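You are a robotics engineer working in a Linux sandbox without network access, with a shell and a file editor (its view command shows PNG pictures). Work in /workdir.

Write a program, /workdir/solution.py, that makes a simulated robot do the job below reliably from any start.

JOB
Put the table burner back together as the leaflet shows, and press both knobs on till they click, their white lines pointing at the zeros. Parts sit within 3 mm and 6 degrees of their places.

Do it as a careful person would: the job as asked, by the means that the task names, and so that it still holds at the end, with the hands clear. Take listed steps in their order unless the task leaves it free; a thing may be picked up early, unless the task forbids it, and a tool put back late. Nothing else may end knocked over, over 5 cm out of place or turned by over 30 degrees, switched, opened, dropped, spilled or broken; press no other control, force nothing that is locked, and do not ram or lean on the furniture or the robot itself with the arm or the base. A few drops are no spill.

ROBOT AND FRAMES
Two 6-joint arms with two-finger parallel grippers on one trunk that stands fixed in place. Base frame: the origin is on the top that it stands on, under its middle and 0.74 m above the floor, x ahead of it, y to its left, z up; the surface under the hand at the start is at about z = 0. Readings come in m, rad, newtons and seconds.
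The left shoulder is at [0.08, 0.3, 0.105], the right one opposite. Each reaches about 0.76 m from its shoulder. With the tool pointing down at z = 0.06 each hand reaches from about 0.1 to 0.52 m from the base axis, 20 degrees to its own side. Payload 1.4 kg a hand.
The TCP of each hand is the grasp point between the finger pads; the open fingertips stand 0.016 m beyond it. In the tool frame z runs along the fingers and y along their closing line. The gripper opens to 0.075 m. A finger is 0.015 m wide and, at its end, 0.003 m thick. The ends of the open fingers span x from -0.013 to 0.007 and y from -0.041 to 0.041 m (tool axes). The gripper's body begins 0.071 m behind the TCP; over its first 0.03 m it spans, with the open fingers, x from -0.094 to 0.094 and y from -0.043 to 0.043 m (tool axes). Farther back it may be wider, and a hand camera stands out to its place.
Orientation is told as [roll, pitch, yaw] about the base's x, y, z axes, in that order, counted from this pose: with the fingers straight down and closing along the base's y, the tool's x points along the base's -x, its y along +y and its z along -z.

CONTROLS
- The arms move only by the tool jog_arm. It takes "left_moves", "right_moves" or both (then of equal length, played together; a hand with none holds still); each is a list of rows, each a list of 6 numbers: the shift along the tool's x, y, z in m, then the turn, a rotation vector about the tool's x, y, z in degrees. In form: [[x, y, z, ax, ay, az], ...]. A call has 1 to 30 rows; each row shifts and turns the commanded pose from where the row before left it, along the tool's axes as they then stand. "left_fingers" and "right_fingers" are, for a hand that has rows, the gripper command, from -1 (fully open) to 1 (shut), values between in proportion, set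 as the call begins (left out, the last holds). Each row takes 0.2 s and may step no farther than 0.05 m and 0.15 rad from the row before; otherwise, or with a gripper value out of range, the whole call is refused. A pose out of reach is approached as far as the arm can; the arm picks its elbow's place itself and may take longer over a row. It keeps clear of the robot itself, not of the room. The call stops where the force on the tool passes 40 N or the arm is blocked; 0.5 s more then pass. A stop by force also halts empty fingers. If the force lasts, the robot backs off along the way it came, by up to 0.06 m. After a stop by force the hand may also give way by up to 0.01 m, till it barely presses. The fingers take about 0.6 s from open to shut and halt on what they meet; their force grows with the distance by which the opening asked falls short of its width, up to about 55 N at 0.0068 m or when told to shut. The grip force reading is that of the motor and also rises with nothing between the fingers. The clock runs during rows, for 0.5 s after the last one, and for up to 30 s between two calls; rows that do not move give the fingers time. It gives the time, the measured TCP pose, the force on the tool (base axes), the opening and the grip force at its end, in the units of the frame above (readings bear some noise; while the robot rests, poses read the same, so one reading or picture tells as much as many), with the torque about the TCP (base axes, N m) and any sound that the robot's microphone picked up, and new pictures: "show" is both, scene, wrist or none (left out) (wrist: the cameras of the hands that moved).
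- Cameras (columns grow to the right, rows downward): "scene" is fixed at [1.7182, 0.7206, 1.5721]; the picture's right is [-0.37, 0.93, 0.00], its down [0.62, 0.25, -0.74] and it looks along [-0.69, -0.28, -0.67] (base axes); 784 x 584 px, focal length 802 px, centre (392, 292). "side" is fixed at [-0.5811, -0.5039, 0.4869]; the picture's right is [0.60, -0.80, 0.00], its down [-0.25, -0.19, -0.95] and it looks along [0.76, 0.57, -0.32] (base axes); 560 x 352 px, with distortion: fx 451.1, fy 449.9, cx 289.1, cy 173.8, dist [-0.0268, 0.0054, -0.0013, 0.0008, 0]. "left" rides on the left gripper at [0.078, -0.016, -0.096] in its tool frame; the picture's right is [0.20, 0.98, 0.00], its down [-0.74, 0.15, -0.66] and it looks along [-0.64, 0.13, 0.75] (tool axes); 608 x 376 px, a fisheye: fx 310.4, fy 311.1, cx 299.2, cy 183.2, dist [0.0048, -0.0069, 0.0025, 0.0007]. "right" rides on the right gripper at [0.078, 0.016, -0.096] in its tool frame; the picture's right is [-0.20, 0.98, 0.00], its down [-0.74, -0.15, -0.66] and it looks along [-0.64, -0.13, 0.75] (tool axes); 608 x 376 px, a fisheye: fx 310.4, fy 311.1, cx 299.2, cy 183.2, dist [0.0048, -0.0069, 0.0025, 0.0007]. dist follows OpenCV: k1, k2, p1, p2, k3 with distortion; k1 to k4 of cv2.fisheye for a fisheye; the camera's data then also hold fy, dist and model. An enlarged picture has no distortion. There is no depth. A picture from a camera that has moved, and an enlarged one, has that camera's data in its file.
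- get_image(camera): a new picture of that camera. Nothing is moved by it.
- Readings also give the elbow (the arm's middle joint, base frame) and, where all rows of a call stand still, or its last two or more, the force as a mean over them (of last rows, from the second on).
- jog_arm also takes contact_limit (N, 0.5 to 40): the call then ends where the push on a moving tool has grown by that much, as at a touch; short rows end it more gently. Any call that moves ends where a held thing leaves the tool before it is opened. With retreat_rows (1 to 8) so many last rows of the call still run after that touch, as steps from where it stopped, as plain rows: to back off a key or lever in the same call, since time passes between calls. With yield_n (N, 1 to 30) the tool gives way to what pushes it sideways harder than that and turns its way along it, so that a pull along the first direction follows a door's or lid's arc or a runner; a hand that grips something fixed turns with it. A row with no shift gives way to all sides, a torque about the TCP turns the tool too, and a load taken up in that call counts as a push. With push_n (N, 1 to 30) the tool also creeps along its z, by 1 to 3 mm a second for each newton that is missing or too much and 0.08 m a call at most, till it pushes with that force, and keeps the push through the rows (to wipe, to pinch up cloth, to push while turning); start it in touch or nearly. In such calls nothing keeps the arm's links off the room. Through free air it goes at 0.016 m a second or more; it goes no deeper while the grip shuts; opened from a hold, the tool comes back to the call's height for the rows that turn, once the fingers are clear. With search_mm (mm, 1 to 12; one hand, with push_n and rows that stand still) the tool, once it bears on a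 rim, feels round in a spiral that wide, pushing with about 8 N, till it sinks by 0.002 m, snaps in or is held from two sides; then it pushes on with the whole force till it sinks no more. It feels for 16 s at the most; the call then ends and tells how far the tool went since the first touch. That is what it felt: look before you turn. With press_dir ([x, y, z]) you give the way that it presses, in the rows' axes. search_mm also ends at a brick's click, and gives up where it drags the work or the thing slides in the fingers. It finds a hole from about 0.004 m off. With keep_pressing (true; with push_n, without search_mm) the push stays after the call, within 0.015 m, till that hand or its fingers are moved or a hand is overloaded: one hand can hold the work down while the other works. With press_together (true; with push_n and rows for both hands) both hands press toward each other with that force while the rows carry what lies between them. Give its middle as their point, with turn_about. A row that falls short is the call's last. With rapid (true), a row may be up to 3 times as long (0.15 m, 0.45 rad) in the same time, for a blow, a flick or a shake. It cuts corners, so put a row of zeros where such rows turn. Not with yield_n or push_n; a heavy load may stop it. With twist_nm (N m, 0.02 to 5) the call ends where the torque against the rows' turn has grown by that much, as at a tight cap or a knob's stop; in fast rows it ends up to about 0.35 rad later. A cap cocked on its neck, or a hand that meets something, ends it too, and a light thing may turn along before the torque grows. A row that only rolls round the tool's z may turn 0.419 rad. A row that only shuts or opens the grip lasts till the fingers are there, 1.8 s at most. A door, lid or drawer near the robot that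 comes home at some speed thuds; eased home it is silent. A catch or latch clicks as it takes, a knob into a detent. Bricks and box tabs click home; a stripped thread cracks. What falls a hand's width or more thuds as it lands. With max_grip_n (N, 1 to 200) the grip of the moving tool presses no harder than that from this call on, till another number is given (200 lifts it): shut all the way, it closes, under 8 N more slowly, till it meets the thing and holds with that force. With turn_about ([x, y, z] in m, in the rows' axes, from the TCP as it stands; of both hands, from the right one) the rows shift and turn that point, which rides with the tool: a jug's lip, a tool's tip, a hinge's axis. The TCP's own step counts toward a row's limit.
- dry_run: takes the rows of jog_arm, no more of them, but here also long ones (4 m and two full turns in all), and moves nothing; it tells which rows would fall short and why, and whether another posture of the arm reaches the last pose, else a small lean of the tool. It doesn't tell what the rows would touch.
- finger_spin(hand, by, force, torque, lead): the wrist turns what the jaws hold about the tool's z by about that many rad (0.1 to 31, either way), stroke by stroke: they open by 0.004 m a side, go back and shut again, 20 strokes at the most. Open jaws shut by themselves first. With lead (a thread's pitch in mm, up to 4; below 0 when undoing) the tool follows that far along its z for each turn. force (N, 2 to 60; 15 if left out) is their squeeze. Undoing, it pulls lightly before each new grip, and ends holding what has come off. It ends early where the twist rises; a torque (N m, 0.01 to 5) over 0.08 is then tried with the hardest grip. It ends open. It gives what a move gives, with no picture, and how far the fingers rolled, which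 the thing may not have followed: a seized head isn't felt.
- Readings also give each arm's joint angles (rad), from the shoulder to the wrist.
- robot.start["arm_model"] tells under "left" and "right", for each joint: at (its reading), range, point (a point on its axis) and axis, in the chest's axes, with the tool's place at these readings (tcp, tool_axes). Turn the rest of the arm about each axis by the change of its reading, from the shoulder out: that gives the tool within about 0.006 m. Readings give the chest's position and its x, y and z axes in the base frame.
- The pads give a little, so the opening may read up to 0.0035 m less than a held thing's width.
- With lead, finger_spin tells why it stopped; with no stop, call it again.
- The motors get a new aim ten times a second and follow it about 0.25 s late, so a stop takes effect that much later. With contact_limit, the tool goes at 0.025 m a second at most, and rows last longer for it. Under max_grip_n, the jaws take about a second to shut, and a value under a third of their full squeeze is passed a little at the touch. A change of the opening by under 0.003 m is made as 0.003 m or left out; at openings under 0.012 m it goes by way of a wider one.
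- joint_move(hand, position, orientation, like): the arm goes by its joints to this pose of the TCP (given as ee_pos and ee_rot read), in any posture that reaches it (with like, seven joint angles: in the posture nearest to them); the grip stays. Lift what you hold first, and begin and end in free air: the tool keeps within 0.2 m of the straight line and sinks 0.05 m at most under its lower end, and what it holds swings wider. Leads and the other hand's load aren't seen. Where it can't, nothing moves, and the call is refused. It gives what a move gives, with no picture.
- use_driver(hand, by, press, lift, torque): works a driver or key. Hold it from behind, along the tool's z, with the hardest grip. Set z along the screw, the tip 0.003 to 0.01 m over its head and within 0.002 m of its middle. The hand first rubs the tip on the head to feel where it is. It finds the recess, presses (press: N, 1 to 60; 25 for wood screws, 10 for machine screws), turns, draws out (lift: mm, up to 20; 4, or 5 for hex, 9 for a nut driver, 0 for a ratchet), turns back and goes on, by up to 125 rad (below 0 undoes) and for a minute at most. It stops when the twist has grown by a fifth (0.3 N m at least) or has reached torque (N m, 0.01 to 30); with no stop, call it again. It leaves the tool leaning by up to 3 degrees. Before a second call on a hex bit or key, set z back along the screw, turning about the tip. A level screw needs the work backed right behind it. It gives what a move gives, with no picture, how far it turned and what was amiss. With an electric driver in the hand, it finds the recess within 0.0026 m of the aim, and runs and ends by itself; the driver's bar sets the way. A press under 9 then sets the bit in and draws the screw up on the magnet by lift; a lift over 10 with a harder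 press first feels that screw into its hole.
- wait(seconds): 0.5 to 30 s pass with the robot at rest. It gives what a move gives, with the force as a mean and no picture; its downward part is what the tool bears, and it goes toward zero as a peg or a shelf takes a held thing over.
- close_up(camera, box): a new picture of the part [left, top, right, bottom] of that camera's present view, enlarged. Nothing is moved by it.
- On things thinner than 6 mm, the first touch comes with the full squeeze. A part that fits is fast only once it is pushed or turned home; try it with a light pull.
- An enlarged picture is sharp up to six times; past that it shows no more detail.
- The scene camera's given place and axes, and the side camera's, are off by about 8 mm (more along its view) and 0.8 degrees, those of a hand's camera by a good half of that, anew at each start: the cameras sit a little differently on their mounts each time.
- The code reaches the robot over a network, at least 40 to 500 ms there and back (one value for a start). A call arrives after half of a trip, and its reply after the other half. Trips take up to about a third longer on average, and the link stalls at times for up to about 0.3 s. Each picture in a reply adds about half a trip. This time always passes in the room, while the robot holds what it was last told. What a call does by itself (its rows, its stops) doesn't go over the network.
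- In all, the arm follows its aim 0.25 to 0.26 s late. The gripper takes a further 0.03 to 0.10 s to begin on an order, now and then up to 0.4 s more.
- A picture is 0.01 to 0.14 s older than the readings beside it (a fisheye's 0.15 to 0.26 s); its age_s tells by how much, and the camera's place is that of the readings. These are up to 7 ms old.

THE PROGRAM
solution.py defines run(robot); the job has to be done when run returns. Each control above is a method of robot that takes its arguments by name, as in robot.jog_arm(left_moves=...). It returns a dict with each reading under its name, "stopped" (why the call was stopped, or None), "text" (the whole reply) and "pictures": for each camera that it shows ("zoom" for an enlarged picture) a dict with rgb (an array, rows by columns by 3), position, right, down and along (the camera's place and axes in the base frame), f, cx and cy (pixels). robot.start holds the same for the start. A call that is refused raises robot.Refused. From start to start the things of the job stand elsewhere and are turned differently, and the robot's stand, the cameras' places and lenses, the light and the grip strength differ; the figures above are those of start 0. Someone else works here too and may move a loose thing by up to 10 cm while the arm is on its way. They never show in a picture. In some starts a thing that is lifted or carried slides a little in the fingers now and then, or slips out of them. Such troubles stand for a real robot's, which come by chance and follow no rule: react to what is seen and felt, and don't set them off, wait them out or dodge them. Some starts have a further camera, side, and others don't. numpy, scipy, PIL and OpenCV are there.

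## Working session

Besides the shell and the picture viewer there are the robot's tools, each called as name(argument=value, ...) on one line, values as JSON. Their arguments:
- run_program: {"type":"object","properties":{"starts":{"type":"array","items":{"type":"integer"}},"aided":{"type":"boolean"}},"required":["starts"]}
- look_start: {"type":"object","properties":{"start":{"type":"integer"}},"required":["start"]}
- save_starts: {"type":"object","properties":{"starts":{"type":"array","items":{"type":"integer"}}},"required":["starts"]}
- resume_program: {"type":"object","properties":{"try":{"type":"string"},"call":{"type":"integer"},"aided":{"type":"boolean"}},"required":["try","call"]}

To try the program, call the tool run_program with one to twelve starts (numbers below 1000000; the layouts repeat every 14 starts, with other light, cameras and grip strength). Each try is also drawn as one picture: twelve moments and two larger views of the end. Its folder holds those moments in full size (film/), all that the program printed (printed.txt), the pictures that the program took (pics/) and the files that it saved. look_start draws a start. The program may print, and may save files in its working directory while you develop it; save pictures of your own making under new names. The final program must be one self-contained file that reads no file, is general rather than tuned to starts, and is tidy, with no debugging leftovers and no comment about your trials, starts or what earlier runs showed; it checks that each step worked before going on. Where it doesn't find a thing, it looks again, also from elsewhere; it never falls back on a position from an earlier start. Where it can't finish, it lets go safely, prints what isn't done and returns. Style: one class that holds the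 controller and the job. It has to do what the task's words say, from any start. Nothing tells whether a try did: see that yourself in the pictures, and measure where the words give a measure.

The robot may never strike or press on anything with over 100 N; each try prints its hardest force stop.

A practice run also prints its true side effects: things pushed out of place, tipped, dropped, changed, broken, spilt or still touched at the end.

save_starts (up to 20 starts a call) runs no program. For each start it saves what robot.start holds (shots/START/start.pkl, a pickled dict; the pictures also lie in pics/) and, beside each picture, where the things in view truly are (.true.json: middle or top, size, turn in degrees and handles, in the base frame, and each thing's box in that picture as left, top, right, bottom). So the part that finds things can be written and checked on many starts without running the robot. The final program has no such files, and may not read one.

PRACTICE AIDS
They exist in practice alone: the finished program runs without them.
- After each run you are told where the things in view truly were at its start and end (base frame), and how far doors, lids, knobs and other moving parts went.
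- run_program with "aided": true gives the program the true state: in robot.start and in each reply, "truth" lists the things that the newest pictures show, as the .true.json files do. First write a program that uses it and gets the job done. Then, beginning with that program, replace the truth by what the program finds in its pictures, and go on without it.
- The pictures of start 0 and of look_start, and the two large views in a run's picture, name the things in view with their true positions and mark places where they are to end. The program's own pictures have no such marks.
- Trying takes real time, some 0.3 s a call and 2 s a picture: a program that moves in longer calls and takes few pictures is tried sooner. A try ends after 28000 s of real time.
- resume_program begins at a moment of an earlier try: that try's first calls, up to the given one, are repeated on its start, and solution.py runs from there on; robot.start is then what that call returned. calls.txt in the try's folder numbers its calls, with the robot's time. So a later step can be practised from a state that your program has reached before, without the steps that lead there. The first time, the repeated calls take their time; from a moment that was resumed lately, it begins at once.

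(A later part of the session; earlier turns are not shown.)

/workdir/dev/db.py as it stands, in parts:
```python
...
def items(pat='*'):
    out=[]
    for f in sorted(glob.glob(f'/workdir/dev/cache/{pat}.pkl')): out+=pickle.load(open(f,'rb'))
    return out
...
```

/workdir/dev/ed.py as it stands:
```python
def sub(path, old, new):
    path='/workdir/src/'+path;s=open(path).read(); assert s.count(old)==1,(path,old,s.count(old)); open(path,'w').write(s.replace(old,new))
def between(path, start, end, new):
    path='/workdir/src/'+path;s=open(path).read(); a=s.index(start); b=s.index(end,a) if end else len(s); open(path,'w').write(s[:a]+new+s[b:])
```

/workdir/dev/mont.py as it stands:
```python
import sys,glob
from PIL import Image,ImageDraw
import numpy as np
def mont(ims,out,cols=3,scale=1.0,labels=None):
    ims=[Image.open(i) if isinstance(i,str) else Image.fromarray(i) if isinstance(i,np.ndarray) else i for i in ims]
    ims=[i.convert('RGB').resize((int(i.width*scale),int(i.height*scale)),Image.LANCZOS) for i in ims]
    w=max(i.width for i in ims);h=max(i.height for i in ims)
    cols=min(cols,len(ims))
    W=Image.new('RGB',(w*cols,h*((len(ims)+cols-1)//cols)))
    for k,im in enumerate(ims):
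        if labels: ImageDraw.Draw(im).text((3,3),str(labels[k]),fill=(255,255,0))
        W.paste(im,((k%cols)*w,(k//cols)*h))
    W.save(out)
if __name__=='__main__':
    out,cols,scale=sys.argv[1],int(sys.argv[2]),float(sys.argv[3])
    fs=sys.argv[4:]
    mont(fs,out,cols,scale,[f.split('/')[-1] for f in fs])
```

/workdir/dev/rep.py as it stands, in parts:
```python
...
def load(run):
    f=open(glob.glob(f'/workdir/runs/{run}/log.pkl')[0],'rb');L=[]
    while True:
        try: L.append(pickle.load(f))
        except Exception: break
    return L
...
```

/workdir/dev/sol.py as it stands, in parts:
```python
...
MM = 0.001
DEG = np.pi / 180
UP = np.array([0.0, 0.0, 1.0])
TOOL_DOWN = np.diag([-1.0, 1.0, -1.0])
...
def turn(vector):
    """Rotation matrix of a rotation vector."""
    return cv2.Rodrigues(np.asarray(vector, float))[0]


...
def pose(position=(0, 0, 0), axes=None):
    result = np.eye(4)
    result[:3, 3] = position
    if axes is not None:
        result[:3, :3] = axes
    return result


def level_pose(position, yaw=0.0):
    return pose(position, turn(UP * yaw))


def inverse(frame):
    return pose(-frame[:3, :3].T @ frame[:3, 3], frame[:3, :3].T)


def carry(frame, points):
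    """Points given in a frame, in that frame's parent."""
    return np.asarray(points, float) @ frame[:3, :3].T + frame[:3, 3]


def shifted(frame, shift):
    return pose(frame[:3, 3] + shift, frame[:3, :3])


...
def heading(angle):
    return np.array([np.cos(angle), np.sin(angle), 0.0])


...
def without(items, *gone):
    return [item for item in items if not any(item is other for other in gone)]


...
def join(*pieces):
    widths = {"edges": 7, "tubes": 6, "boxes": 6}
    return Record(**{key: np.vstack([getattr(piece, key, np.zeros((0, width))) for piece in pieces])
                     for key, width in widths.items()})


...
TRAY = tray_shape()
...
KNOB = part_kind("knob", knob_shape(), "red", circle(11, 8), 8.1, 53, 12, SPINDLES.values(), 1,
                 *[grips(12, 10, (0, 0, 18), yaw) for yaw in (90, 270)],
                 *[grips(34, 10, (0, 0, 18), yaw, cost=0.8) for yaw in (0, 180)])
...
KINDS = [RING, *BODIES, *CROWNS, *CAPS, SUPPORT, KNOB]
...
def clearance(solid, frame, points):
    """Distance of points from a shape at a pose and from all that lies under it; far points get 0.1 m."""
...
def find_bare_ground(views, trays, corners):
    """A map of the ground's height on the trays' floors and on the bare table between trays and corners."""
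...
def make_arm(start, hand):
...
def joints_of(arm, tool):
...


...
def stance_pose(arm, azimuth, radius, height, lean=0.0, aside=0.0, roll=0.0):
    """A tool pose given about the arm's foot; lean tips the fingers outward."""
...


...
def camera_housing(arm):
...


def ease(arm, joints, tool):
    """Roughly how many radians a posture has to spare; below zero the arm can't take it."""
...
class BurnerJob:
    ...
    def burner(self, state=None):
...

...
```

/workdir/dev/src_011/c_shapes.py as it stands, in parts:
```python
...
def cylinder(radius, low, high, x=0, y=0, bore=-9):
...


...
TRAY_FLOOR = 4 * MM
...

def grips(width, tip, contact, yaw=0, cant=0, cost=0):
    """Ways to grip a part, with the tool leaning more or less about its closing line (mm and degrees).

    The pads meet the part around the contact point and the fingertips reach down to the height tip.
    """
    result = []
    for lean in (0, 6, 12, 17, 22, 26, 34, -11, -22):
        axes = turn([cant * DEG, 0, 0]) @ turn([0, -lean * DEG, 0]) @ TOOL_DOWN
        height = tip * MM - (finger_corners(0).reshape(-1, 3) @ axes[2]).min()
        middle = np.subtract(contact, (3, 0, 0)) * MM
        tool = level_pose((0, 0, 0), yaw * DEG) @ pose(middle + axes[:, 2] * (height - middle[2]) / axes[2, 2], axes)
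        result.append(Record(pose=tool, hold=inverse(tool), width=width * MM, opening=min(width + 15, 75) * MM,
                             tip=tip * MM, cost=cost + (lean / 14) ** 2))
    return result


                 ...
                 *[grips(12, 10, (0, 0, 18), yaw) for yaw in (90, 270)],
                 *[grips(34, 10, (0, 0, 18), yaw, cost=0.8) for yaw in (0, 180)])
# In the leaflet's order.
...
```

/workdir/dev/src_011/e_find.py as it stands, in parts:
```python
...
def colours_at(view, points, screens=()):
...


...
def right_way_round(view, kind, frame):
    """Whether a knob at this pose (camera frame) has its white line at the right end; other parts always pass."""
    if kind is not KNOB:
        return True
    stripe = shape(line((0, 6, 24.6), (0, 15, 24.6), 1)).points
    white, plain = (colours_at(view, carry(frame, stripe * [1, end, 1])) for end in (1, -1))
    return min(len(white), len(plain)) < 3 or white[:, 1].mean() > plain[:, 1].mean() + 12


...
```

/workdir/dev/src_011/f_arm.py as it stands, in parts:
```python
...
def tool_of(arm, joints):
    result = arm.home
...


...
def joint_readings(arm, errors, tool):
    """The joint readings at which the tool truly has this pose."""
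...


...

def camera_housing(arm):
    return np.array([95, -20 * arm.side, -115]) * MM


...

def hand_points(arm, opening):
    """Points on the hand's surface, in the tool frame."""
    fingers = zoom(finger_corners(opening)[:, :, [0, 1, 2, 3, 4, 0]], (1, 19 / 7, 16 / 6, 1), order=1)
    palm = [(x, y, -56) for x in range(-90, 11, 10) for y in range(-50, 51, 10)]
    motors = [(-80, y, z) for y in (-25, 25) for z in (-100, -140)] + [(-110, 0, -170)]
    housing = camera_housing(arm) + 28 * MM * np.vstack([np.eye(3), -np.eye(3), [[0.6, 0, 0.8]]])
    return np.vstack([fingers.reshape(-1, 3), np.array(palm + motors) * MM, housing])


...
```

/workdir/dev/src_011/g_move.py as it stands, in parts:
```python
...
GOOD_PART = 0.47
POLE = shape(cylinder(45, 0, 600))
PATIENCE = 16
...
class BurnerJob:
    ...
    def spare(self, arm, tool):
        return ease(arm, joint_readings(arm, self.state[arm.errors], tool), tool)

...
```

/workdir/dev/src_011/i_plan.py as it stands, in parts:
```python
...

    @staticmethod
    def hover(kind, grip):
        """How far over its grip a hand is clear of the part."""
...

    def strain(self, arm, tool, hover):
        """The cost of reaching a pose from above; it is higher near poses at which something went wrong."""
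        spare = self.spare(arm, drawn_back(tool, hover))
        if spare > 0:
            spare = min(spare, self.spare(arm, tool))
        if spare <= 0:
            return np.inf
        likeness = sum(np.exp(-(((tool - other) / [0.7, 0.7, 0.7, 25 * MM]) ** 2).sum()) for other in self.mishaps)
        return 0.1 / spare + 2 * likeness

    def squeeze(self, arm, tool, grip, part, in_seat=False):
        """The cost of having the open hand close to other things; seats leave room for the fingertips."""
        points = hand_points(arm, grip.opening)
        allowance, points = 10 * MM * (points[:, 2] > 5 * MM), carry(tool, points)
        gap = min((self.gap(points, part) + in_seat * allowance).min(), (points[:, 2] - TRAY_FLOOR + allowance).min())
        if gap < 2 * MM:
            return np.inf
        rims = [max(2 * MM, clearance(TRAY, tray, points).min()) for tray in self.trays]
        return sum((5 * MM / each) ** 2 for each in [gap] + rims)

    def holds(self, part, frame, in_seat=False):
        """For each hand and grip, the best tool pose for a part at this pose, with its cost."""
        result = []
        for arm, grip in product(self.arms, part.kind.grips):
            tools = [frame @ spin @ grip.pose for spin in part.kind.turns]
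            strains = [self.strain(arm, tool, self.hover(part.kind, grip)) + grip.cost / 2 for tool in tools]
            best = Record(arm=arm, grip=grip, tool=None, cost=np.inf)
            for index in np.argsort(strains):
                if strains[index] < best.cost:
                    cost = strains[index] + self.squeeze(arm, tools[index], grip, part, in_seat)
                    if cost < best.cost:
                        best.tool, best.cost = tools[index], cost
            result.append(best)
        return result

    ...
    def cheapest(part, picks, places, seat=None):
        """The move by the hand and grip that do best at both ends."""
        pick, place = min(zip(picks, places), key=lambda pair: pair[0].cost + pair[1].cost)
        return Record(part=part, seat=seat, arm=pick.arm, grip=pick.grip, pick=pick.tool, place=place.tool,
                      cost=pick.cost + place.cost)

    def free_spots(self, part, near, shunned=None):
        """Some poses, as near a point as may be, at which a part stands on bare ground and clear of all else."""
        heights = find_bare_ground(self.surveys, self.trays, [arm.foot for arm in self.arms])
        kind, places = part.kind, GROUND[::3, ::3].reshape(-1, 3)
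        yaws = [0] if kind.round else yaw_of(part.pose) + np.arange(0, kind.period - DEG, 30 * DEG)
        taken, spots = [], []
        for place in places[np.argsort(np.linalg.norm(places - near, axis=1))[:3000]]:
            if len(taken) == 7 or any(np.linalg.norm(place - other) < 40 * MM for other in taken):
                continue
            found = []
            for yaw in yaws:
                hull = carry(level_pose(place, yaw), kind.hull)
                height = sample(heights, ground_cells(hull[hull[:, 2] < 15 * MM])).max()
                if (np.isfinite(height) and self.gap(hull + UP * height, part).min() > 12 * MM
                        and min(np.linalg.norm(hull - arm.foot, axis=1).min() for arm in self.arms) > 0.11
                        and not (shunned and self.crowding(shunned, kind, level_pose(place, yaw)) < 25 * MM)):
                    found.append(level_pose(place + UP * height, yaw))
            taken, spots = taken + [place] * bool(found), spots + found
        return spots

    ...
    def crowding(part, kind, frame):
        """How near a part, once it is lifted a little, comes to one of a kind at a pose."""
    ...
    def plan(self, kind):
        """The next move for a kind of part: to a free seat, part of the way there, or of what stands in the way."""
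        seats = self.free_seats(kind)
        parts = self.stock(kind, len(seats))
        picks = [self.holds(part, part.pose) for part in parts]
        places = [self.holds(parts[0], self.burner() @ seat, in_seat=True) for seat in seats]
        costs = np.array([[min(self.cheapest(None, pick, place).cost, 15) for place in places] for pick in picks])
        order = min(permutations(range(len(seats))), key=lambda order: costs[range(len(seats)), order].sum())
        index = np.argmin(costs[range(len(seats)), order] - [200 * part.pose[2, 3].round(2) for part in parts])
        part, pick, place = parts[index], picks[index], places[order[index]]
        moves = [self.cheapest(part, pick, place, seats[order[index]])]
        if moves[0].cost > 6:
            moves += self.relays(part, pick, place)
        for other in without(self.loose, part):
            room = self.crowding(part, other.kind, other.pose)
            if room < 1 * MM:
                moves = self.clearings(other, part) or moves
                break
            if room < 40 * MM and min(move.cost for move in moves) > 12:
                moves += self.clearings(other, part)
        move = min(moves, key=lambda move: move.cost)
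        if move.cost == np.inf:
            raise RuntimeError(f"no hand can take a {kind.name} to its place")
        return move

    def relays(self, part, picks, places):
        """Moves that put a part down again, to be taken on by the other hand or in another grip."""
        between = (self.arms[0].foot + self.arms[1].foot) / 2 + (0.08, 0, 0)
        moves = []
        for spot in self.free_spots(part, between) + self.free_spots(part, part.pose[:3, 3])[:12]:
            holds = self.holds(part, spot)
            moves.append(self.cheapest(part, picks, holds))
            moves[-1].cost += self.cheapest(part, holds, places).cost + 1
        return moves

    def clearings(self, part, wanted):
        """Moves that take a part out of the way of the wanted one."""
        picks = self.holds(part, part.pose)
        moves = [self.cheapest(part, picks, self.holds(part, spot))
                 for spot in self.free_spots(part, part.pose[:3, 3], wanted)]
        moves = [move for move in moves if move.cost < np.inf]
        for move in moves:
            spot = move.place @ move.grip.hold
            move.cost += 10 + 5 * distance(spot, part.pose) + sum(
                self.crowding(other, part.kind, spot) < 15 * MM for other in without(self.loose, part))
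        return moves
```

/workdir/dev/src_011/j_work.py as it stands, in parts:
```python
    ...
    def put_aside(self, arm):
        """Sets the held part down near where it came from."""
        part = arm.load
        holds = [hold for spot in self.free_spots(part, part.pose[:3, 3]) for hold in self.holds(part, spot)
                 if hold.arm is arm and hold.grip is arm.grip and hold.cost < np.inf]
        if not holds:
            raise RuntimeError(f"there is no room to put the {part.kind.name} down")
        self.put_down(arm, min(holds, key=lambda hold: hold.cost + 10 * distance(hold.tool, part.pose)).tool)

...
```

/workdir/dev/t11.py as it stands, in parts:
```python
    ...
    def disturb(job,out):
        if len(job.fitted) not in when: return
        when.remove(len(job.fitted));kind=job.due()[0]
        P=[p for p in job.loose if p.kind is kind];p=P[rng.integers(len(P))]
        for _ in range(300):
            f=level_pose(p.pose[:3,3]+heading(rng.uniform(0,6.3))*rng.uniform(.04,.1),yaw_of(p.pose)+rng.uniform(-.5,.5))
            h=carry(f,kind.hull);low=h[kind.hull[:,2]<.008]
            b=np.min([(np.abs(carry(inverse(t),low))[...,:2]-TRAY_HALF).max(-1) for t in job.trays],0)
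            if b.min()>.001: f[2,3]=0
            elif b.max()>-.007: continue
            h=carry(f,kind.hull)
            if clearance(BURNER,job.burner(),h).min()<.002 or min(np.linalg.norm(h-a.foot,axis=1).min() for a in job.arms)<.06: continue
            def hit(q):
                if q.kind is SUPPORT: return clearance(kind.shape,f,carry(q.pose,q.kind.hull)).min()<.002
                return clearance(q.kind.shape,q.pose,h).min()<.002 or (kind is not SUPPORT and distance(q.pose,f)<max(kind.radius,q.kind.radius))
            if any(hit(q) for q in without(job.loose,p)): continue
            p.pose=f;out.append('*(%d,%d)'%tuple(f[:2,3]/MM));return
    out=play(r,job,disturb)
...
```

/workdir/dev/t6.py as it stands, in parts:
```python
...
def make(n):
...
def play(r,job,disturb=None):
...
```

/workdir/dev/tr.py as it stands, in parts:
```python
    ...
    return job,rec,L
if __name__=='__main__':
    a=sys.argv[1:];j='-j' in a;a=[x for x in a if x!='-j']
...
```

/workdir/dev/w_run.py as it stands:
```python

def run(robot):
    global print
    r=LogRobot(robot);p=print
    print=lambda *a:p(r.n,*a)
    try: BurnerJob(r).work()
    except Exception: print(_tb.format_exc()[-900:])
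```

```bash
cd /workdir/dev; cat > d1.py <<'EOF'
from rep import *
import re,collections
out,start=pickle.load(open('../runs/012_start1/dry.pkl','rb'))
A={h:make_arm(start,h) for h in('left','right')}
def why(t):
    m=re.search(r'\(row (\d): ([^;]*)',t);return (int(m[1]),m[2][:38]) if m else (0,t[:30])
if __name__=='__main__':
  print(A['right'].limits.round(2).tolist(),A['right'].points.round(3).tolist())
  for k,v in sorted(collections.Counter((o[1],)+why(o[4]) for o in out).items()): print(k,v)
  import matplotlib;matplotlib.use('Agg');import matplotlib.pyplot as plt
  f,ax=plt.subplots(2,2,figsize=(13,10));ax=ax.ravel()
  for h,far,op,st,t in out:
    a=A[h];T=stance_pose(a,*st);e=ease(a,joints_of(a,T),T);r,w=why(t)
    if r not in(0,2 if far else 3): continue
    c='g' if r==0 else 'r' if 'body' in w else 'm' if 'other' in w else 'b'
    if not far:
        if e>0: ax[0].plot(st[1],st[2]+np.random.rand()*.004,c+'.')
        ax[1].plot(st[1],e,c+'.')
        if e>0 and st[2]<.04: ax[2].plot(st[1],st[3]/DEG,c+'.')
    else: ax[3].plot(T[0,3],-a.side*T[1,3],c+'.')
  plt.tight_layout();plt.savefig('o.png',dpi=85)
EOF
python d1.py
```

```text
[[-2.58, 3.02], [-1.54, 2.06], [0.03, 3.05], [-1.54, 1.54], [0.03, 3.11], [-2.06, 2.06]] [[0.06, -0.3, 0.064], [0.08, -0.3, 0.105], [0.191, -0.3, 0.345], [0.442, -0.299, 0.372], [0.482, -0.298, 0.298], [0.442, -0.298, 0.262]]
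(False, 0, 'every row is in reach') 560
(False, 1, 'joint 4 at its end (1 is at the should') 4
(False, 1, 'joint 6 at its end (1 is at the should') 14
(False, 2, 'joint 4 at its end (1 is at the should') 66
(False, 2, 'joint 4, 6 at its end (1 is at the sho') 1
(False, 3, "the arm would meet the robot's body") 155
(True, 0, 'every row is in reach') 159
(True, 1, "the arm would meet the robot's body") 11
(True, 2, 'the arm would meet the other arm') 8
(True, 2, "the arm would meet the robot's body") 22Traceback (most recent call last):
  File "/workdir/dev/d1.py", line 10, in <module>
    import matplotlib;matplotlib.use('Agg');import matplotlib.pyplot as plt
    ^^^^^^^^^^^^^^^^^
ModuleNotFoundError: No module named 'matplotlib'
```

View /workdir/dev/o.png

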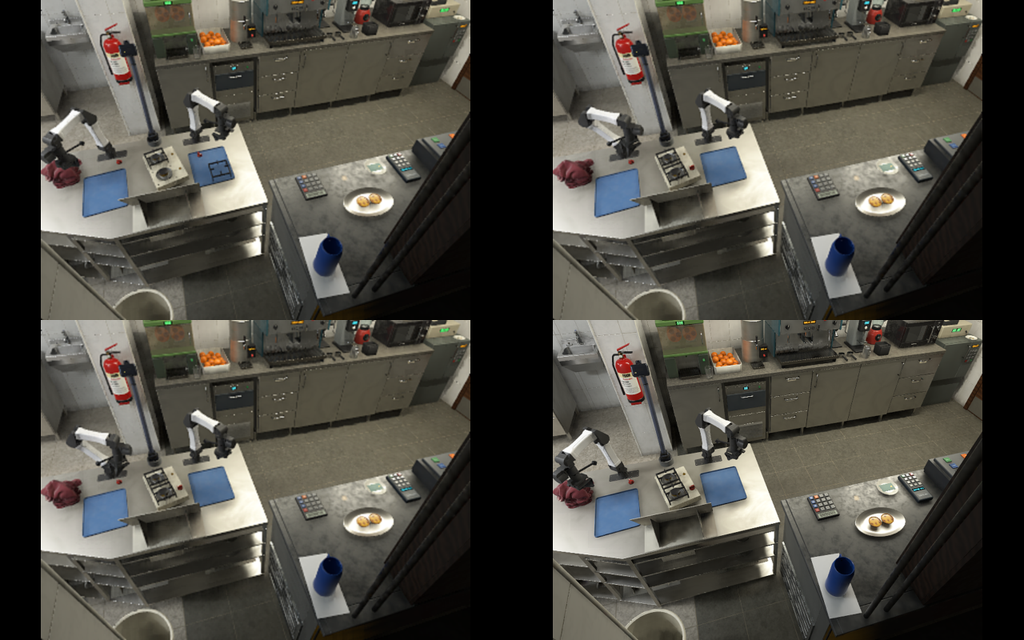

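```bash
cd /workdir/dev; cat > d2.py <<'EOF'
from d1 import *
from scipy.optimize import minimize
D=[]
for h,far,op,st,t in out:
    r,w=why(t)
    if far or r not in(0,3): continue
    a=A[h];T=stance_pose(a,*st);q=joints_of(a,T);az,pitch=(a.home_angles+a.signs*(q-a.at))[:2]
    D.append((inverse(level_pose(a.foot,az))@T,pitch,a.side,r==0,ease(a,q,T),op,st))
T,pitch,side,ok,E,op,st=map(np.array,zip(*D))
print('old model: false ok',((E>0)&~ok).sum(),'false no',((E<0)&ok).sum(),'of',ok.sum(),(~ok).sum())
for i in np.flatnonzero((E>0)&~ok)[:25]: print((st[i]/[DEG,MM,MM,DEG,DEG,DEG]).round(),side[i],op[i],E[i].round(2))
up=np.c_[np.sin(pitch),0*pitch,np.cos(pitch)];sh=np.array([.02,0,.105])
def dist(p):
    w=np.einsum('nij,nj->ni',T[:,:3,:3],p)+T[:,:3,3]-sh
    return np.minimum(np.linalg.norm(w-up*np.maximum((w*up).sum(1),0)[:,None],axis=1),np.linalg.norm(w+UP*np.maximum(-w[:,2],0)[:,None],axis=1))
def gap(x):
    x=x*MM;o=np.ones(len(T))
    return np.min([dist(np.c_[x[0]*o,-x[1]*side,x[2]*o])-x[3]]+[dist(np.c_[x[4]*o,s*x[5]*o,x[6]*o])-x[7] for s in(-1,1)],0)/MM
best=None
for k in range(6):
    r=minimize(lambda x:np.logaddexp(0,-(2*ok-1)*gap(x)/1.5).sum(),np.array([95,20,-115,68,0,50,-80,45.])+np.random.randn(8)*10*(k>0),method='Powell')
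    g=gap(r.x);print(r.fun.round(1),r.x.round(),'false ok',np.sort(g[(g>0)&~ok]).round(),'false no',np.sort(g[(g<0)&ok]).round())
print('far')
for h,far,op,st,t in out:
    r,w=why(t)
    if far and r:
        a=A[h];P=stance_pose(a,*st) if r==2 else stance_pose(a,st[0],.3,.15,0,st[4],st[5]);m=np.array([1,a.side,1])
        print(r,w[-10:],(P[:3,3]*m/MM).round(),'wrist',(carry(P,a.wrist)*m/MM).round(),'cam',(carry(P,camera_housing(a))*m/MM).round(),re.search('short by (\S+)',t)[1],round(abs(joints_of(a,P)[0]),2))
EOF
python d2.py
```

```text
old model: false ok 102 false no 52 of 560 155
[  24.   82.   27.    5.   -6. -100.] -1.0 0.027 0.26
[26. 80. 96.  9. -8. 90.] -1.0 0.027 0.05
[25. 91. 27.  4.  1. 58.] -1.0 0.027 0.06
[ 58.  98.  27. -35.  -4. 122.] -1.0 0.027 0.12
[ 69. 102.  27. -39.  -7. -73.] -1.0 0.027 0.18
[-51.  87.  27.   6. -22.  91.] -1.0 0.027 0.01
[-32.  90.  89.  -0. -10. -44.] -1.0 0.049 0.14
[-25.  87.  49.   5.   9. 117.] -1.0 0.049 0.13
[14. 94. 96. -8.  2. 66.] -1.0 0.049 0.08
[62. 98. 71. -6. -8. 87.] -1.0 0.049 0.17
[  4.  85.  24.  -9.  22. 102.] -1.0 0.049 0.03
[ 63. 133.  27.  -3. -18. -82.] -1.0 0.049 0.41
[ 59.  85.  27. -26.  17. -32.] -1.0 0.049 0.01
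[  -3.   88.   48.  -22.   -3. -121.] -1.0 0.049 0.09
[  14.  113.   27.  -17.   -2. -120.] -1.0 0.049 0.17
[ 63.  82.  58. -28.  -8.  91.] -1.0 0.049 0.09
[-27. 104.  22.   2. -10. -90.] -1.0 0.049 0.36
[-35.  90.  27. -40.   2. -66.] -1.0 0.049 0.2
[ 53.  96.  27. -29. -22.  67.] -1.0 0.049 0.24
[-47.  99.  27.   7.  -9. -94.] -1.0 0.073 0.33
[ 45.  86.  27. -15. -25.  -6.] -1.0 0.073 0.01
[ -8. 113.  27.   6.  10. 117.] -1.0 0.073 0.15
[  50.  108.   27.  -11.   10. -121.] -1.0 0.073 0.3
[  0. 125.  27.   7.   7. -85.] -1.0 0.073 0.39
[63. 86. 27. -6. -8. 92.] -1.0 0.073 0.34
325.0 [  75.   16. -120.   68.  -15.   10.  -47.   89.] false ok [ 0.  0.  1.  1.  2.  3.  4.  4.  4.  5.  5.  5.  6.  6.  7.  8.  8.  9. 10. 12. 14. 15. 16. 16. 18. 18. 19. 20. 20. 21. 22. 35.] false no [-11. -11.  -8.  -7.  -7.  -6.  -5.  -5.  -5.  -5.  -5.  -4.  -4.  -4.  -4.  -3.  -3.  -3.  -3.  -3.  -3.  -3.  -2.  -2.  -1.  -1.  -1.  -0.  -0.  -0.]
325.1 [  75.   16. -120.   68.  -15.   12.  -47.   88.] false ok [ 1.  1.  1.  2.  3.  4.  4.  4.  5.  5.  5.  6.  6.  7.  8.  8.  9. 10. 12. 14. 15. 16. 16. 18. 18. 19. 20. 20. 21. 22. 35.] false no [-12. -11.  -7.  -7.  -7.  -6.  -5.  -5.  -5.  -5.  -4.  -4.  -4.  -4.  -4.  -3.  -3.  -3.  -3.  -3.  -3.  -2.  -2.  -2.  -1.  -1.  -1.  -1.  -0.  -0.]
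325.1 [  75.   16. -119.   68.  -15.   10.  -48.   90.] false ok [ 0.  0.  1.  1.  2.  3.  4.  4.  4.  5.  5.  5.  6.  6.  7.  8.  8.  9. 10. 12. 13. 15. 16. 16. 18. 18. 19. 20. 20. 21. 22. 35.] false no [-11. -11.  -8.  -7.  -7.  -7.  -6.  -5.  -5.  -5.  -5.  -4.  -4.  -4.  -4.  -4.  -3.  -3.  -3.  -3.  -3.  -3.  -2.  -2.  -1.  -1.  -1.  -0.  -0.  -0.]
325.1 [  75.   16. -119.   68.  -14.   12.  -47.   87.] false ok [ 0.  0.  1.  1.  2.  3.  4.  4.  4.  5.  5.  5.  6.  6.  7.  8.  8. 10. 10. 12. 14. 15. 16. 16. 18. 18. 19. 20. 20. 21. 22. 34.] false no [-12. -11.  -7.  -7.  -7.  -7.  -6.  -5.  -5.  -5.  -4.  -4.  -4.  -4.  -4.  -3.  -3.  -3.  -3.  -3.  -3.  -3.  -3.  -3.  -2.  -1.  -1.]
325.0 [  75.   16. -120.   68.  -14.   12.  -48.   88.] false ok [ 0.  0.  1.  1.  2.  3.  4.  4.  4.  5.  5.  5.  6.  6.  7.  8.  8.  9. 10. 12. 14. 15. 16. 16. 18. 18. 19. 20. 20. 21. 22. 35.] false no [-12. -11.  -7.  -7.  -7.  -6.  -6.  -5.  -5.  -5.  -4.  -4.  -4.  -4.  -3.  -3.  -3.  -3.  -3.  -3.  -3.  -3.  -2.  -2.  -1.  -1.  -1.  -0.  -0.]
324.3 [  77.   17. -126.   69.  -16.    6.  -48.   93.] false ok [ 0.  0.  0.  1.  1.  1.  3.  3.  3.  5.  5.  6.  6.  6.  7.  7.  8.  9.  9. 10. 13. 13. 15. 16. 17. 19. 19. 19. 20. 20. 21. 22. 34.] false no [-11. -10.  -8.  -7.  -7.  -5.  -5.  -5.  -5.  -5.  -4.  -4.  -4.  -4.  -4.  -4.  -4.  -3.  -3.  -3.  -2.  -2.  -2.  -2.  -1.  -1.  -1.  -0.]
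far
1 bot's body [ 61.   0. 150.] wrist [ 80.  -9. 321.] cam [-51.   0. 250.] 0.028 1.51
2  other arm [  77. -253.  103.] wrist [ 149. -159.  228.] cam [  26. -243.  244.] 0.015 1.38
2 bot's body [ 199. -186.   28.] wrist [  92. -136.  153.] cam [233. -90. 139.] 0.005 1.5
2  other arm [ 130. -254.   87.] wrist [  71. -210.  242.] cam [ 138. -116.  147.] 0.047 1.55
2 bot's body [83. 29. 62.] wrist [ 24.  63. 220.] cam [169.  47. 184.] 0.094 1.72
2 bot's body [  55. -240.   37.] wrist [ 124. -177.  181.] cam [  29. -103.   92.] 0.071 1.44
2 bot's body [ 56. -75. 136.] wrist [ 64.   1. 291.] cam [179. -10. 195.] 0.035 1.56
2  other arm [ 126. -202.  129.] wrist [  71. -186.  291.] cam [109. -72. 202.] 0.016 1.55
1 bot's body [ 79.   1. 150.] wrist [ 28. -19. 313.] cam [149.  58. 270.] 0.023 1.67
2 bot's body [50.  1. 93.] wrist [ 77.  21. 262.] cam [ 27. 128. 170.] 0.054 1.51
2  other arm [ 101. -197.   45.] wrist [  70. -210.  214.] cam [  13. -105.  125.] 0.048 1.55
1 bot's body [ 52.   0. 150.] wrist [-37.  17. 296.] cam [109. -14. 288.] 0.053 1.9
2 bot's body [ 85. -32.  77.] wrist [ 25. -49. 238.] cam [ 31.  80. 162.] 0.023 1.67
2 bot's body [ 57. -77.  53.] wrist [104. -73. 218.] cam [  7.  22. 155.] 0.004 1.45
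2 bot's body [69. 30. 54.] wrist [ 39.  93. 211.] cam [ 88. 173.  95.] 0.041 1.67
2 bot's body [  83. -151.   33.] wrist [ 42. -91. 189.] cam [ 31. -13.  62.] 0.048 1.62
1 bot's body [ 59.   0. 150.] wrist [-20.  16. 302.] cam [125. -15. 284.] 0.04 1.85
1 bot's body [ 60.   0. 150.] wrist [ 17. -20. 316.] cam [133.  61. 266.] 0.034 1.7
2  other arm [ 164. -266.  135.] wrist [ 129. -208.  293.] cam [  61. -161.  168.] 0.034 1.44
2 bot's body [  45. -186.   62.] wrist [  63. -140.  227.] cam [-25. -70. 129.] 0.145 1.56
1 bot's body [ 69.   0. 150.] wrist [ 13.  -0. 313.] cam [155.  20. 272.] 0.015 1.73
2 bot's body [55. 44. 51.] wrist [ 78.  -4. 215.] cam [ 74. 138. 168.] 0.074 1.51
2 bot's body [80. 40. 54.] wrist [ 93. 110. 210.] cam [ 52. 184.  87.] 0.009 1.4
2 bot's body [ 63. -39.  29.] wrist [ 37. -45. 199.] cam [ 92.  73. 126.] 0.112 1.64
2 bot's body [128. -54.  74.] wrist [100. -68. 243.] cam [ 11.   4. 148.] 0.016 1.46
1 bot's body [ 50.   0. 150.] wrist [ 58. -19. 321.] cam [-63.  27. 246.] 0.009 1.58
1 bot's body [ 58.   0. 150.] wrist [ 96.  -9. 317.] cam [-42.   1. 262.] 0.017 1.45
2 bot's body [ 86. -27.  87.] wrist [ 97. -66. 255.] cam [-13.  14. 193.] 0.015 1.47
2  other arm [ 164. -244.  122.] wrist [  83. -198.  267.] cam [ 179. -111.  192.] 0.03 1.52
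2  other arm [ 146. -262.   41.] wrist [  45. -217.  172.] cam [ 193. -201.  170.] 0.043 1.6
1 bot's body [ 55.   0. 150.] wrist [ 53. -11. 322.] cam [-68.   6. 236.] 0.033 1.59
2 bot's body [94. -2. 48.] wrist [ 56. -16. 215.] cam [149.  86. 157.] 0.008 1.58
2  other arm [ 125. -271.   91.] wrist [  91. -219.  251.] cam [ 209. -175.  171.] 0.052 1.51
2 bot's body [115.  42.  50.] wrist [ 55.  47. 211.] cam [199.  49. 174.] 0.028 1.59
1 bot's body [ 55.   0. 150.] wrist [ 70.  -4. 321.] cam [-59. -10. 247.] 0.039 1.54
2 bot's body [ 106. -267.   28.] wrist [ 150. -199.  180.] cam [  15. -186.  117.] 0.092 1.39
2 bot's body [  87. -183.   45.] wrist [  83. -176.  217.] cam [ 208. -184.  135.] 0.026 1.52
2 bot's body [ 75. -27.  37.] wrist [ -7.   9. 184.] cam [ 71. 108. 104.] 0.108 1.8
2 bot's body [ 49. -87. 134.] wrist [ 75. -34. 295.] cam [-47.  -4. 215.] 0.082 1.52
2 bot's body [ 69. -23.  68.] wrist [ 67.  18. 236.] cam [-34. -70. 168.] 0.007 1.55
1 bot's body [ 62.   0. 150.] wrist [ 50. -20. 320.] cam [154.  62. 251.] 0.018 1.6/workdir/dev/d2.py:28: SyntaxWarning: invalid escape sequence '\S'
  print(r,w[-10:],(P[:3,3]*m/MM).round(),'wrist',(carry(P,a.wrist)*m/MM).round(),'cam',(carry(P,camera_housing(a))*m/MM).round(),re.search('short by (\S+)',t)[1],round(abs(joints_of(a,P)[0]),2))
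```

```bash
cd /workdir/dev; cat > d3.py <<'EOF'
from d1 import *
from scipy.optimize import minimize
D=[]
for h,far,op,st,t in out:
    r,w=why(t)
    if far or r not in(0,3): continue
    a=A[h];T=stance_pose(a,*st);q=joints_of(a,T);az,pitch=(a.home_angles+a.signs*(q-a.at))[:2]
    D.append((inverse(level_pose(a.foot))@T,az,pitch,a.side,r==0,ease(a,q,T),op,st))
T,az,pitch,side,ok,E,op,st=map(np.array,zip(*D))
H=np.c_[np.cos(az),np.sin(az),0*az];up=H*np.sin(pitch)[:,None]+UP*np.cos(pitch)[:,None];sh=H*.02+UP*.105
def dist(p,x):
    p=np.einsum('nij,nj->ni',T[:,:3,:3],p)+T[:,:3,3];w=p-sh
    armd=np.linalg.norm(w-up*np.maximum((w*up).sum(1),0)[:,None],axis=1)
    base=np.sqrt(p[:,0]**2+np.maximum(np.abs(p[:,1])-x[12]*np.maximum(0,1-p[:,2]/x[13]),0)**2+np.maximum(p[:,2]-x[15],0)**2)-x[14]
    return np.minimum(armd,base)
def gap(x,useop):
    x=x*MM;o=np.ones(len(T))
    return np.min([dist(np.c_[x[0]*o,-x[1]*side,x[2]*o],x)-x[3]]+[dist(np.c_[x[4]*o,s*x[5]*o,x[6]*o],x)-x[7] for s in(-1,1)]+[dist(np.c_[x[8]*o,s*(x[9]+useop*op/2),x[10]*o],x)-x[11] for s in(-1,1)],0)/MM
x0=np.array([85,20,-115,60,-30,20,-60,60.,0,0,0,20,70,70,20,100])
for useop in (0,1):
  for k in range(3):
    r=minimize(lambda x:np.logaddexp(0,-(2*ok-1)*gap(x,useop)/1.5).sum()+((x-x0)**2).sum()/3000,x0+np.random.randn(16)*10*(k>0),method='BFGS')
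    g=gap(r.x,useop);print(useop,round(r.fun,1),r.x.round(),'false ok',np.sort(g[(g>0)&~ok]).round(),'false no',np.sort(g[(g<0)&ok]).round())
EOF
python d3.py
```

```text
0 133.3 [  77.   18. -132.   70.  -16.   12.  -60.   90.   -4.   17.    6.   59.   82.  184.   -7.  109.] false ok [ 1.  1.  1.  2.  2.  2.  2.  2.  3.  3.  3.  4.  5.  5.  6.  7.  7.  8.  9. 10. 10.] false no [-10.  -8.  -6.  -5.  -4.  -4.  -3.  -3.  -3.  -2.  -2.  -2.  -2.  -1.  -1.  -1.  -0.  -0.  -0.]
0 133.3 [  77.   18. -132.   70.  -16.   12.  -60.   90.   -4.   17.    6.   59.   82.  183.   -7.  100.] false ok [ 1.  1.  1.  2.  2.  2.  2.  2.  3.  3.  3.  4.  5.  5.  6.  7.  7.  8.  9. 10. 10.] false no [-10.  -8.  -6.  -5.  -4.  -4.  -3.  -3.  -3.  -2.  -2.  -2.  -2.  -1.  -1.  -1.  -0.  -0.  -0.]
0 210.4 [  79.   18. -131.   68.  -16.    8.  -39.   83.    0.   -0.    0.   20.   60.  134.   14.  112.] false ok [ 1.  1.  1.  1.  1.  1.  1.  1.  2.  2.  2.  2.  3.  3.  4.  5.  5.  6.  7.  8.  8. 11. 11. 12. 12. 13. 14. 17. 23.] false no [-10.  -9.  -8.  -7.  -6.  -6.  -5.  -4.  -4.  -4.  -4.  -3.  -3.  -3.  -3.  -2.  -2.  -2.  -2.  -1.  -1.  -1.  -1.  -1.  -1.  -1.  -0.]
1 107.6 [  77.   18. -131.   70.  -21.    5.  -65.   95.   -3.    1.  -10.   58.   86.  141.   -1.  101.] false ok [ 0.  1.  1.  2.  2.  2.  3.  3.  4.  5.  5.  6.  7.  9. 10. 14.] false no [-9. -5. -4. -4. -4. -3. -3. -3. -2. -2. -2. -1. -1. -1. -1. -0. -0. -0.]
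1 107.3 [  77.   18. -131.   70.  -21.    0.  -64.   99.   -0.    5.   -5.   53.   86.  143.   -1.  101.] false ok [ 0.  1.  1.  1.  2.  2.  3.  4.  5.  5.  5.  6.  7.  9. 10. 14.] false no [-9. -5. -5. -4. -3. -3. -3. -2. -2. -2. -2. -1. -1. -1. -0. -0.]
1 107.6 [  77.   18. -131.   70.  -21.    5.  -65.   95.   -3.    1.  -10.   58.   86.  141.   -1.  101.] false ok [ 0.  1.  1.  2.  2.  2.  3.  3.  4.  5.  5.  6.  7.  9. 10. 14.] false no [-9. -5. -4. -4. -4. -3. -3. -3. -2. -2. -2. -1. -1. -1. -1. -0. -0. -0.]
```

```bash
cd /workdir/dev; cat > /tmp/e.py <<'EOF'
from ed import *
between('f_arm.py','def camera_housing','def hand_points','''def ease(arm, joints):
    """Roughly how many radians a posture has to spare; below zero the arm can't take it.

    The hand counts as four balls (camera, palm and fingertips) that have to clear the arm's own upper
    arm and flared foot, and the other arm.
    """
    azimuth, pitch, bend = (arm.home_angles + arm.signs * (joints - arm.at))[:3]
    room = min(np.minimum(joints - arm.limits[:, 0], arm.limits[:, 1] - joints).min() - 0.02,
               0.5 * (bend - 0.3), 3 * (85 * DEG + azimuth * arm.side))
    if room <= 0:
        return room
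    balls = np.array([(77, -18 * arm.side, -131, 70), (-21, 0, -64, 99), (0, 30, -5, 53), (0, -30, -5, 53)]) * MM
    middles = carry(tool_of(arm, joints), balls[:, :3]) - arm.foot
    x, y, z = middles.T
    upper = heading(azimuth) * np.sin(pitch) + UP * np.cos(pitch)
    offsets = middles - heading(azimuth) * arm.shoulder - UP * arm.points[1, 2]
    gaps = [np.linalg.norm(offsets - np.outer(np.maximum(offsets @ upper, 0), upper), axis=1),
            np.linalg.norm(np.maximum([np.abs(x), np.abs(y) - 0.086 + 0.6 * z, z - 0.1], 0), axis=0),
            np.hypot(x, y + 2 * arm.foot[1]) - 45 * MM]
    return min(room, 8 * (gaps - balls[:, 3]).min())


''')
sub('f_arm.py','housing = camera_housing(arm) + 28 * MM * np.vstack([np.eye(3), -np.eye(3), [[0.6, 0, 0.8]]])\n    return np.vstack([fingers.reshape(-1, 3), np.array(palm + motors) * MM, housing])',
'housing = (95, -20 * arm.side, -115) + 28 * np.vstack([np.eye(3), -np.eye(3), [[0.6, 0, 0.8]]])\n    return np.vstack([fingers.reshape(-1, 3), np.vstack([palm, motors, housing]) * MM])')
sub('g_move.py','ease(arm, joint_readings(arm, self.state[arm.errors], tool), tool)','ease(arm, joint_readings(arm, self.state[arm.errors], tool))')
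sub('e_find.py','''    white, plain = (colours_at(view, carry(frame, stripe * [1, end, 1])) for end in (1, -1))
    return min(len(white), len(plain)) < 3 or white[:, 1].mean() > plain[:, 1].mean() + 12''',
'''    white, plain = (np.log(colours_at(view, carry(frame, stripe * [1, end, 1])) + 20.0) @ [-1, 2, 0] for end in (1, -1))
    return min(len(white), len(plain)) < 3 or white.mean() > plain.mean() + 0.1''')
EOF
PYTHONPATH=. python /tmp/e.py; cd ..; ./build.sh; cd dev; cat > d4.py <<'EOF'
from t6 import *
r,job=make(1);a=job.arms[1]
for rel in((.084,.051),(.077,.047),(.07,.04),(.08,0),(.07,.08)):
  print(rel)
  for lean in(0,-11,-22,-28,-34):
    s=''
    for spin in range(-120,121,15):
        az=np.arctan2(rel[1],rel[0]);T=level_pose(a.foot+(*rel,.02),az+spin*DEG)@pose(axes=turn([0,-lean*DEG,0])@TOOL_DOWN);T=T@pose((0,0,-.008))
        e=min(job.spare(a,T),job.spare(a,shifted(T,UP*.035)));s+=f'{e*100:4.0f}' if e>0 else '   .'
    print(f'{lean:4d}',s)
EOF
python d4.py
```

```text
(0.084, 0.051)
   0    .   .   .   .   .   .   .   .   .   .   .   .   .   .   .   .   .
 -11    .   .   .   .   2   6   3   .   .   .   .   .   .   .   .   .   .
 -22    .   .   .   1   8  13   8   .   .   .   .   .   .   .   .   .   .
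 -28    .   .   .   4  11  17  11   4   .   .   .   .   .   .   .   .   .
 -34    .   .   .   7  15  16  14   9   4   1   .   .   .   .   .   .   .
(0.077, 0.047)
   0    .   .   .   .   .   .   .   .   .   .   .   .   .   .   .   .   .
 -11    .   .   .   .   .   .   .   .   .   .   .   .   .   .   .   .   .
 -22    .   .   .   .   2   7   3   .   .   .   .   .   .   .   .   .   .
 -28    .   .   .   .   5  11   6   0   .   .   .   .   .   .   .   .   .
 -34    .   .   .   1   9  14   9   4   0   .   .   .   .   .   .   .   .
(0.07, 0.04)
   0    .   .   .   .   .   .   .   .   .   .   .   .   .   .   .   .   .
 -11    .   .   .   .   .   .   .   .   .   .   .   .   .   .   .   .   .
 -22    .   .   .   .   .   .   .   .   .   .   .   .   .   .   .   .   .
 -28    .   .   .   .   .   4   1   .   .   .   .   .   .   .   .   .   .
 -34    .   .   .   .   2   8   4   .   .   .   .   .   .   .   .   .   .
(0.08, 0)
   0    .   .   .   .   .   .   .   .   .   .   .   .   .   .   .   .   .
 -11    .   .   .   .   .   .   .   .   .   .   .   .   .   .   .   .   .
 -22    .   .   .   .   .   .   .   .   .   .   .   .   .   .   .   .   .
 -28    .   .   .   .   .   3   0   .   .   .   .   .   .   .   .   .   .
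 -34    .   .   .   .   1   7   3   .   .   .   .   .   .   .   .   .   .
(0.07, 0.08)
   0    .   .   .   .   0   3   3   .   .   .   .   .   .   .   .   .   .
 -11    .   .   .   2   8  12   7   .   .   .   .   .   .   .   .   .   .
 -22    .   .   .   7  13  19  12   4   .   .   .   .   .   .   .   .   .
 -28    .   .   1   7  14  20  15   9   4   .   .   .   .   .   .   .   .
 -34    .   .   2   8  15  16  14  13   9   3   .   .   .   .   .   .   .
```

```bash
cd /workdir/dev; cat > /tmp/e.py <<'EOF'
from ed import *
sub('c_shapes.py','def grips(width, tip, contact, yaw=0, cant=0, cost=0):','def grips(width, tip, contact, yaw=0, cant=0, cost=0, leans=(0, 6, 12, 17, 22, 26, 34, -11, -22, -30), firm=True):')
sub('c_shapes.py','''reach down to the height tip.
    """''','''reach down to the height tip.
    Only firm grips are used to fit a part.
    """''')
sub('c_shapes.py','for lean in (0, 6, 12, 17, 22, 26, 34, -11, -22):','for lean in leans:')
sub('c_shapes.py','cost=cost + (lean / 14) ** 2))','cost=cost + (lean / 14) ** 2, firm=firm))')
sub('c_shapes.py','''for yaw in (0, 180)])''','''for yaw in (0, 180)],
                 *[grips(36, 2, (0, 0, 6), yaw, cost=5, leans=(0, -14, -22, -30), firm=False)
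                   for yaw in range(0, 360, 18)])''')
between('i_plan.py','        allowance, points =','        if gap <','''        ends, points = points[:, 2], carry(tool, points)
        gap = min((self.gap(points, part) + 10 * MM * in_seat * (ends > 5 * MM)).min(),
                  (points[:, 2] - TRAY_FLOOR + 12 * MM * (ends > -10 * MM)).min())
''')
sub('i_plan.py','return 0.1 / spare + 2 * likeness','return 0.1 / spare + 2 * likeness * (1 + likeness)')
between('i_plan.py','    def holds(','    @staticmethod\n    def cheapest','''    def holds(self, part, frame, in_seat=False, among=None):
        """For each hand and grip, or those of the given holds, the best tool pose for a part at this pose."""
        result = []
        pairs = product(self.arms, part.kind.grips) if among is None else [(hold.arm, hold.grip) for hold in among]
        for arm, grip in pairs:
            tools = [frame @ spin @ grip.pose for spin in part.kind.turns if grip.firm or not in_seat]
            strains = [self.strain(arm, tool, self.hover(part.kind, grip)) + grip.cost / 2 for tool in tools]
            best = Record(arm=arm, grip=grip, tool=None, cost=np.inf)
            for index in np.argsort(strains):
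                if strains[index] < best.cost:
                    cost = strains[index] + self.squeeze(arm, tools[index], grip, part, in_seat)
                    if cost < best.cost:
                        best.tool, best.cost = tools[index], cost
            if best.cost < np.inf:
                result.append(best)
        return sorted(result, key=lambda hold: hold.cost)

''')
between('i_plan.py','        """The move by the hand and grip','    def free_spots','''        """The move by the hand and grip that do best at both ends; its cost is infinite if there is none."""
        moves = [Record(part=part, seat=seat, arm=pick.arm, grip=pick.grip, pick=pick.tool, place=place.tool,
                        cost=pick.cost + place.cost)
                 for pick, place in product(picks, places) if pick.arm is place.arm and pick.grip is place.grip]
        return min(moves, key=lambda move: move.cost, default=Record(cost=np.inf))

''')
sub('i_plan.py','def free_spots(self, part, near, shunned=None):','def free_spots(self, part, near, suits=lambda spot: True):')
sub('i_plan.py','''        heights = find_bare_ground(self.surveys, self.trays, [arm.foot for arm in self.arms])
''','''        feet = [arm.foot for arm in self.arms] + [(-0.02, 0, 0)]
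        heights = find_bare_ground(self.surveys, self.trays, feet)
''')
sub('i_plan.py','''                        and min(np.linalg.norm(hull - arm.foot, axis=1).min() for arm in self.arms) > 0.11
                        and not (shunned and self.crowding(shunned, kind, level_pose(place, yaw)) < 25 * MM)):''',
'''                        and np.linalg.norm(hull[:, None] - feet, axis=-1).min() > 0.11 + kind.radius / 3
                        and suits(level_pose(place, yaw))):''')
sub('i_plan.py','.cost, 15) for place','.cost, 6) for place')
between('i_plan.py','            holds = self.holds(part, spot)\n','    def clearings','''            moves.append(self.cheapest(part, picks, self.holds(part, spot, among=picks[:8])))
            if moves[-1].cost < np.inf:
                moves[-1].cost += self.cheapest(part, self.holds(part, spot, among=places[:8]), places).cost + 1
        return moves

''')
between('i_plan.py','        picks = self.holds(part, part.pose)\n        moves','        moves = [move for','''        picks, room = self.holds(part, part.pose), self.crowding(wanted, part.kind, part.pose) + 25 * MM
        spots = self.free_spots(part, part.pose[:3, 3], lambda spot: self.crowding(wanted, part.kind, spot) > room)
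        moves = [self.cheapest(part, picks, self.holds(part, spot, among=picks[:8])) for spot in spots]
''')
sub('j_work.py','''        holds = [hold for spot in self.free_spots(part, part.pose[:3, 3]) for hold in self.holds(part, spot)
                 if hold.arm is arm and hold.grip is arm.grip and hold.cost < np.inf]''',
'''        holds = [hold for spot in self.free_spots(part, part.pose[:3, 3])
                 for hold in self.holds(part, spot, among=[Record(arm=arm, grip=arm.grip)])]''')
sub('g_move.py','cylinder(45, 0, 600)','cylinder(55, 0, 600)')
EOF
PYTHONPATH=. python /tmp/e.py; cd ..; ./build.sh; cd dev; sed -i 's/p.pose=f;out.append/p.pose=f;job.note(p);out.append/' t11.py; export OMP_NUM_THREADS=1 OPENBLAS_NUM_THREADS=1; (timeout 550 python t6.py 0 1 2 3 4 5 6 > o1.txt 2>&1 &); timeout 550 python t6.py 7 8 9 10 11 12 13 > o2.txt 2>&1; sleep 5; cat o1.txt o2.txt | cut -d' ' -f1,4-
```

```text
0 laboL0:0.9 smboR12:1.7 lacrL26:4.4 smcrL0:1.0 lacaL0:0.9 smcaR12:1.8 pasuL6:1.0 pasuR0:1.3 knR6:1.1 knL0:1.2 rows 993 9s
1 laboL0:1.3 smboR0:1.1 lacrR11:2.2 smcrL0:0.9 lacaL0:1.4 smcaR0:1.0 pasuR6:1.1 pasuL6:1.3 knL0:0.9 knR14:12.3w>(108,-120,0) knL17:2.5 rows 1206 11s
2 laboL0:1.4 smboR0:1.2 lacrR12:1.5 smcrL0:0.8 lacaL12:1.6 smcaR0:1.2 pasuL6:0.9 pasuR0:1.1 knL0:1.3 knR22:4.7 rows 1128 9s
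3 laboL0:1.5 smboR12:2.0 lacrR0:3.3>(167,-35,0) lacrL12:1.5 smcrL0:0.8 lacaL12:1.6 smcaR11:2.4 pasuL6:1.6 pasuR12:2.1 knL0:1.0 knL26:5.8 rows 1095 13s
4 laboL0:1.2 smboR0:1.1 lacrR0:1.2 smcrL0:0.8 lacaL0:1.3 smcaR0:0.9 pasuL6:1.0 pasuR6:1.3 knL0:1.3 knR11:3.5w rows 1135 9s
5 laboL0:1.2 smboR0:1.1 lacrR22:3.7 smcrL0:1.2 lacaL0:1.2 smcaR0:1.0 pasuR0:0.9 pasuL0:1.1 knR0:0.9 knL0:1.2 rows 988 9s
6 laboL0:1.0 smboR11:2.3 lacrR0:0.9 smcrL0:0.9 lacaL0:0.9 smcaR11:2.0 pasuL6:1.0 pasuR6:1.0 knR6:1.7 knL11:3.7w rows 1154 10s
7 laboL12:1.8 smboR0:1.0 lacrR0:1.3 smcrL11:2.1 lacaL11:1.8 smcaR0:0.9 pasuR6:1.0 pasuL0:2.1 knR11:2.6 knL0:2.8w rows 1073 10s
8 laboL0:1.2 smboR0:1.1 lacrR11:2.1 smcrL0:0.9 lacaL0:1.1 smcaR0:1.0 pasuR6:1.0 pasuL6:1.2 knL0:1.2 knR12:1.7 rows 1101 9s
9 laboL0:2.8>(107,71,0) laboR0:0.9 smboR0:1.1 lacrR0:0.9 smcrL0:1.2 lacaR22:3.9 smcaR0:0.9 pasuR6:1.3 pasuL6:1.3 knR0:1.7 knL0:3.1>(119,35,0) knR6:1.2 rows 1293 15s
10 laboL0:1.0 smboR0:1.6 lacrR0:2.7>(131,59,0) lacrL0:0.9 smcrL0:1.2 lacaL0:0.9 smcaR12:1.5 pasuL6:1.2 pasuR6:1.5 knL0:0.9 knR0:3.6 rows 1206 13s
11 laboL0:1.2 smboR0:1.1 lacrR11:1.9 smcrL0:0.9 lacaL0:1.1 smcaR0:0.9 pasuR0:1.0 pasuL0:1.0 knL0:0.9 knR22:7.6>(107,-132,0) knL0:1.2 rows 1231 13s
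12 laboL0:1.1 smboR0:1.2 lacrR12:1.6 smcrL0:0.8 lacaL0:1.1 smcaR0:1.2 pasuR0:1.1 pasuL6:1.2 knL0:1.5 knR0:2.6>(167,-96,0) knL0:1.0 rows 1202 13s
13 laboL0:1.3 smboR0:1.0 lacrR12:1.5 smcrL0:0.8 lacaL12:1.6 smcaR0:1.0 pasuR0:0.9 pasuL6:1.4 knR17:2.9 knL6:3.1w rows 1036 9s
```

```bash
cd /workdir/dev; cat > /tmp/e.py <<'EOF'
from ed import *
sub('i_plan.py','+ [(-0.02, 0, 0)]','+ [np.zeros(3)]')
sub('i_plan.py','> 0.11 + kind.radius / 3','> 0.095 + kind.radius / 3')
EOF
PYTHONPATH=. python /tmp/e.py; cd ..; ./build.sh dev/w_log.py dev/w_run.py; cd dev; cat > t12.py <<'EOF'
"""Knob anywhere near the right foot, any yaw; all else fitted."""
from t6 import *
for seed in range(int(sys.argv[1]),int(sys.argv[2])):
    rng=np.random.default_rng(seed);n=seed%14;t0=time.time();r,job=make(n)
    for kind in KINDS[:-1]:
        for p,s in zip([p for p in job.loose if p.kind is kind],kind.seats): p.seat=s;p.pose=job.burner()@s;job.fitted.append(p);job.loose=without(job.loose,p)
    p=min(job.loose,key=lambda p:p.pose[1,3])
    while True:
        f=level_pose(job.arms[1].foot+heading(rng.uniform(-.8,.9))*rng.uniform(.088,.125),rng.uniform(0,6.3))
        if f[0,3]>.13 and min(clearance(TRAY,t,carry(f,KNOB.hull)).min() for t in job.trays)>.01: break
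    p.pose=f;out=play(r,job)
    print(seed,n,(f[:2,3]/MM).round(),' '.join(out),f'{time.time()-t0:.0f}s',flush=True)
EOF
export OMP_NUM_THREADS=1 OPENBLAS_NUM_THREADS=1; ( (python t12.py 0 28 > o3.txt; python t11.py 0 24 > o1.txt) 2>&1 &); (python t11.py 24 56 > o2.txt 2>&1 &) ; echo ok
```

```text
ok
```

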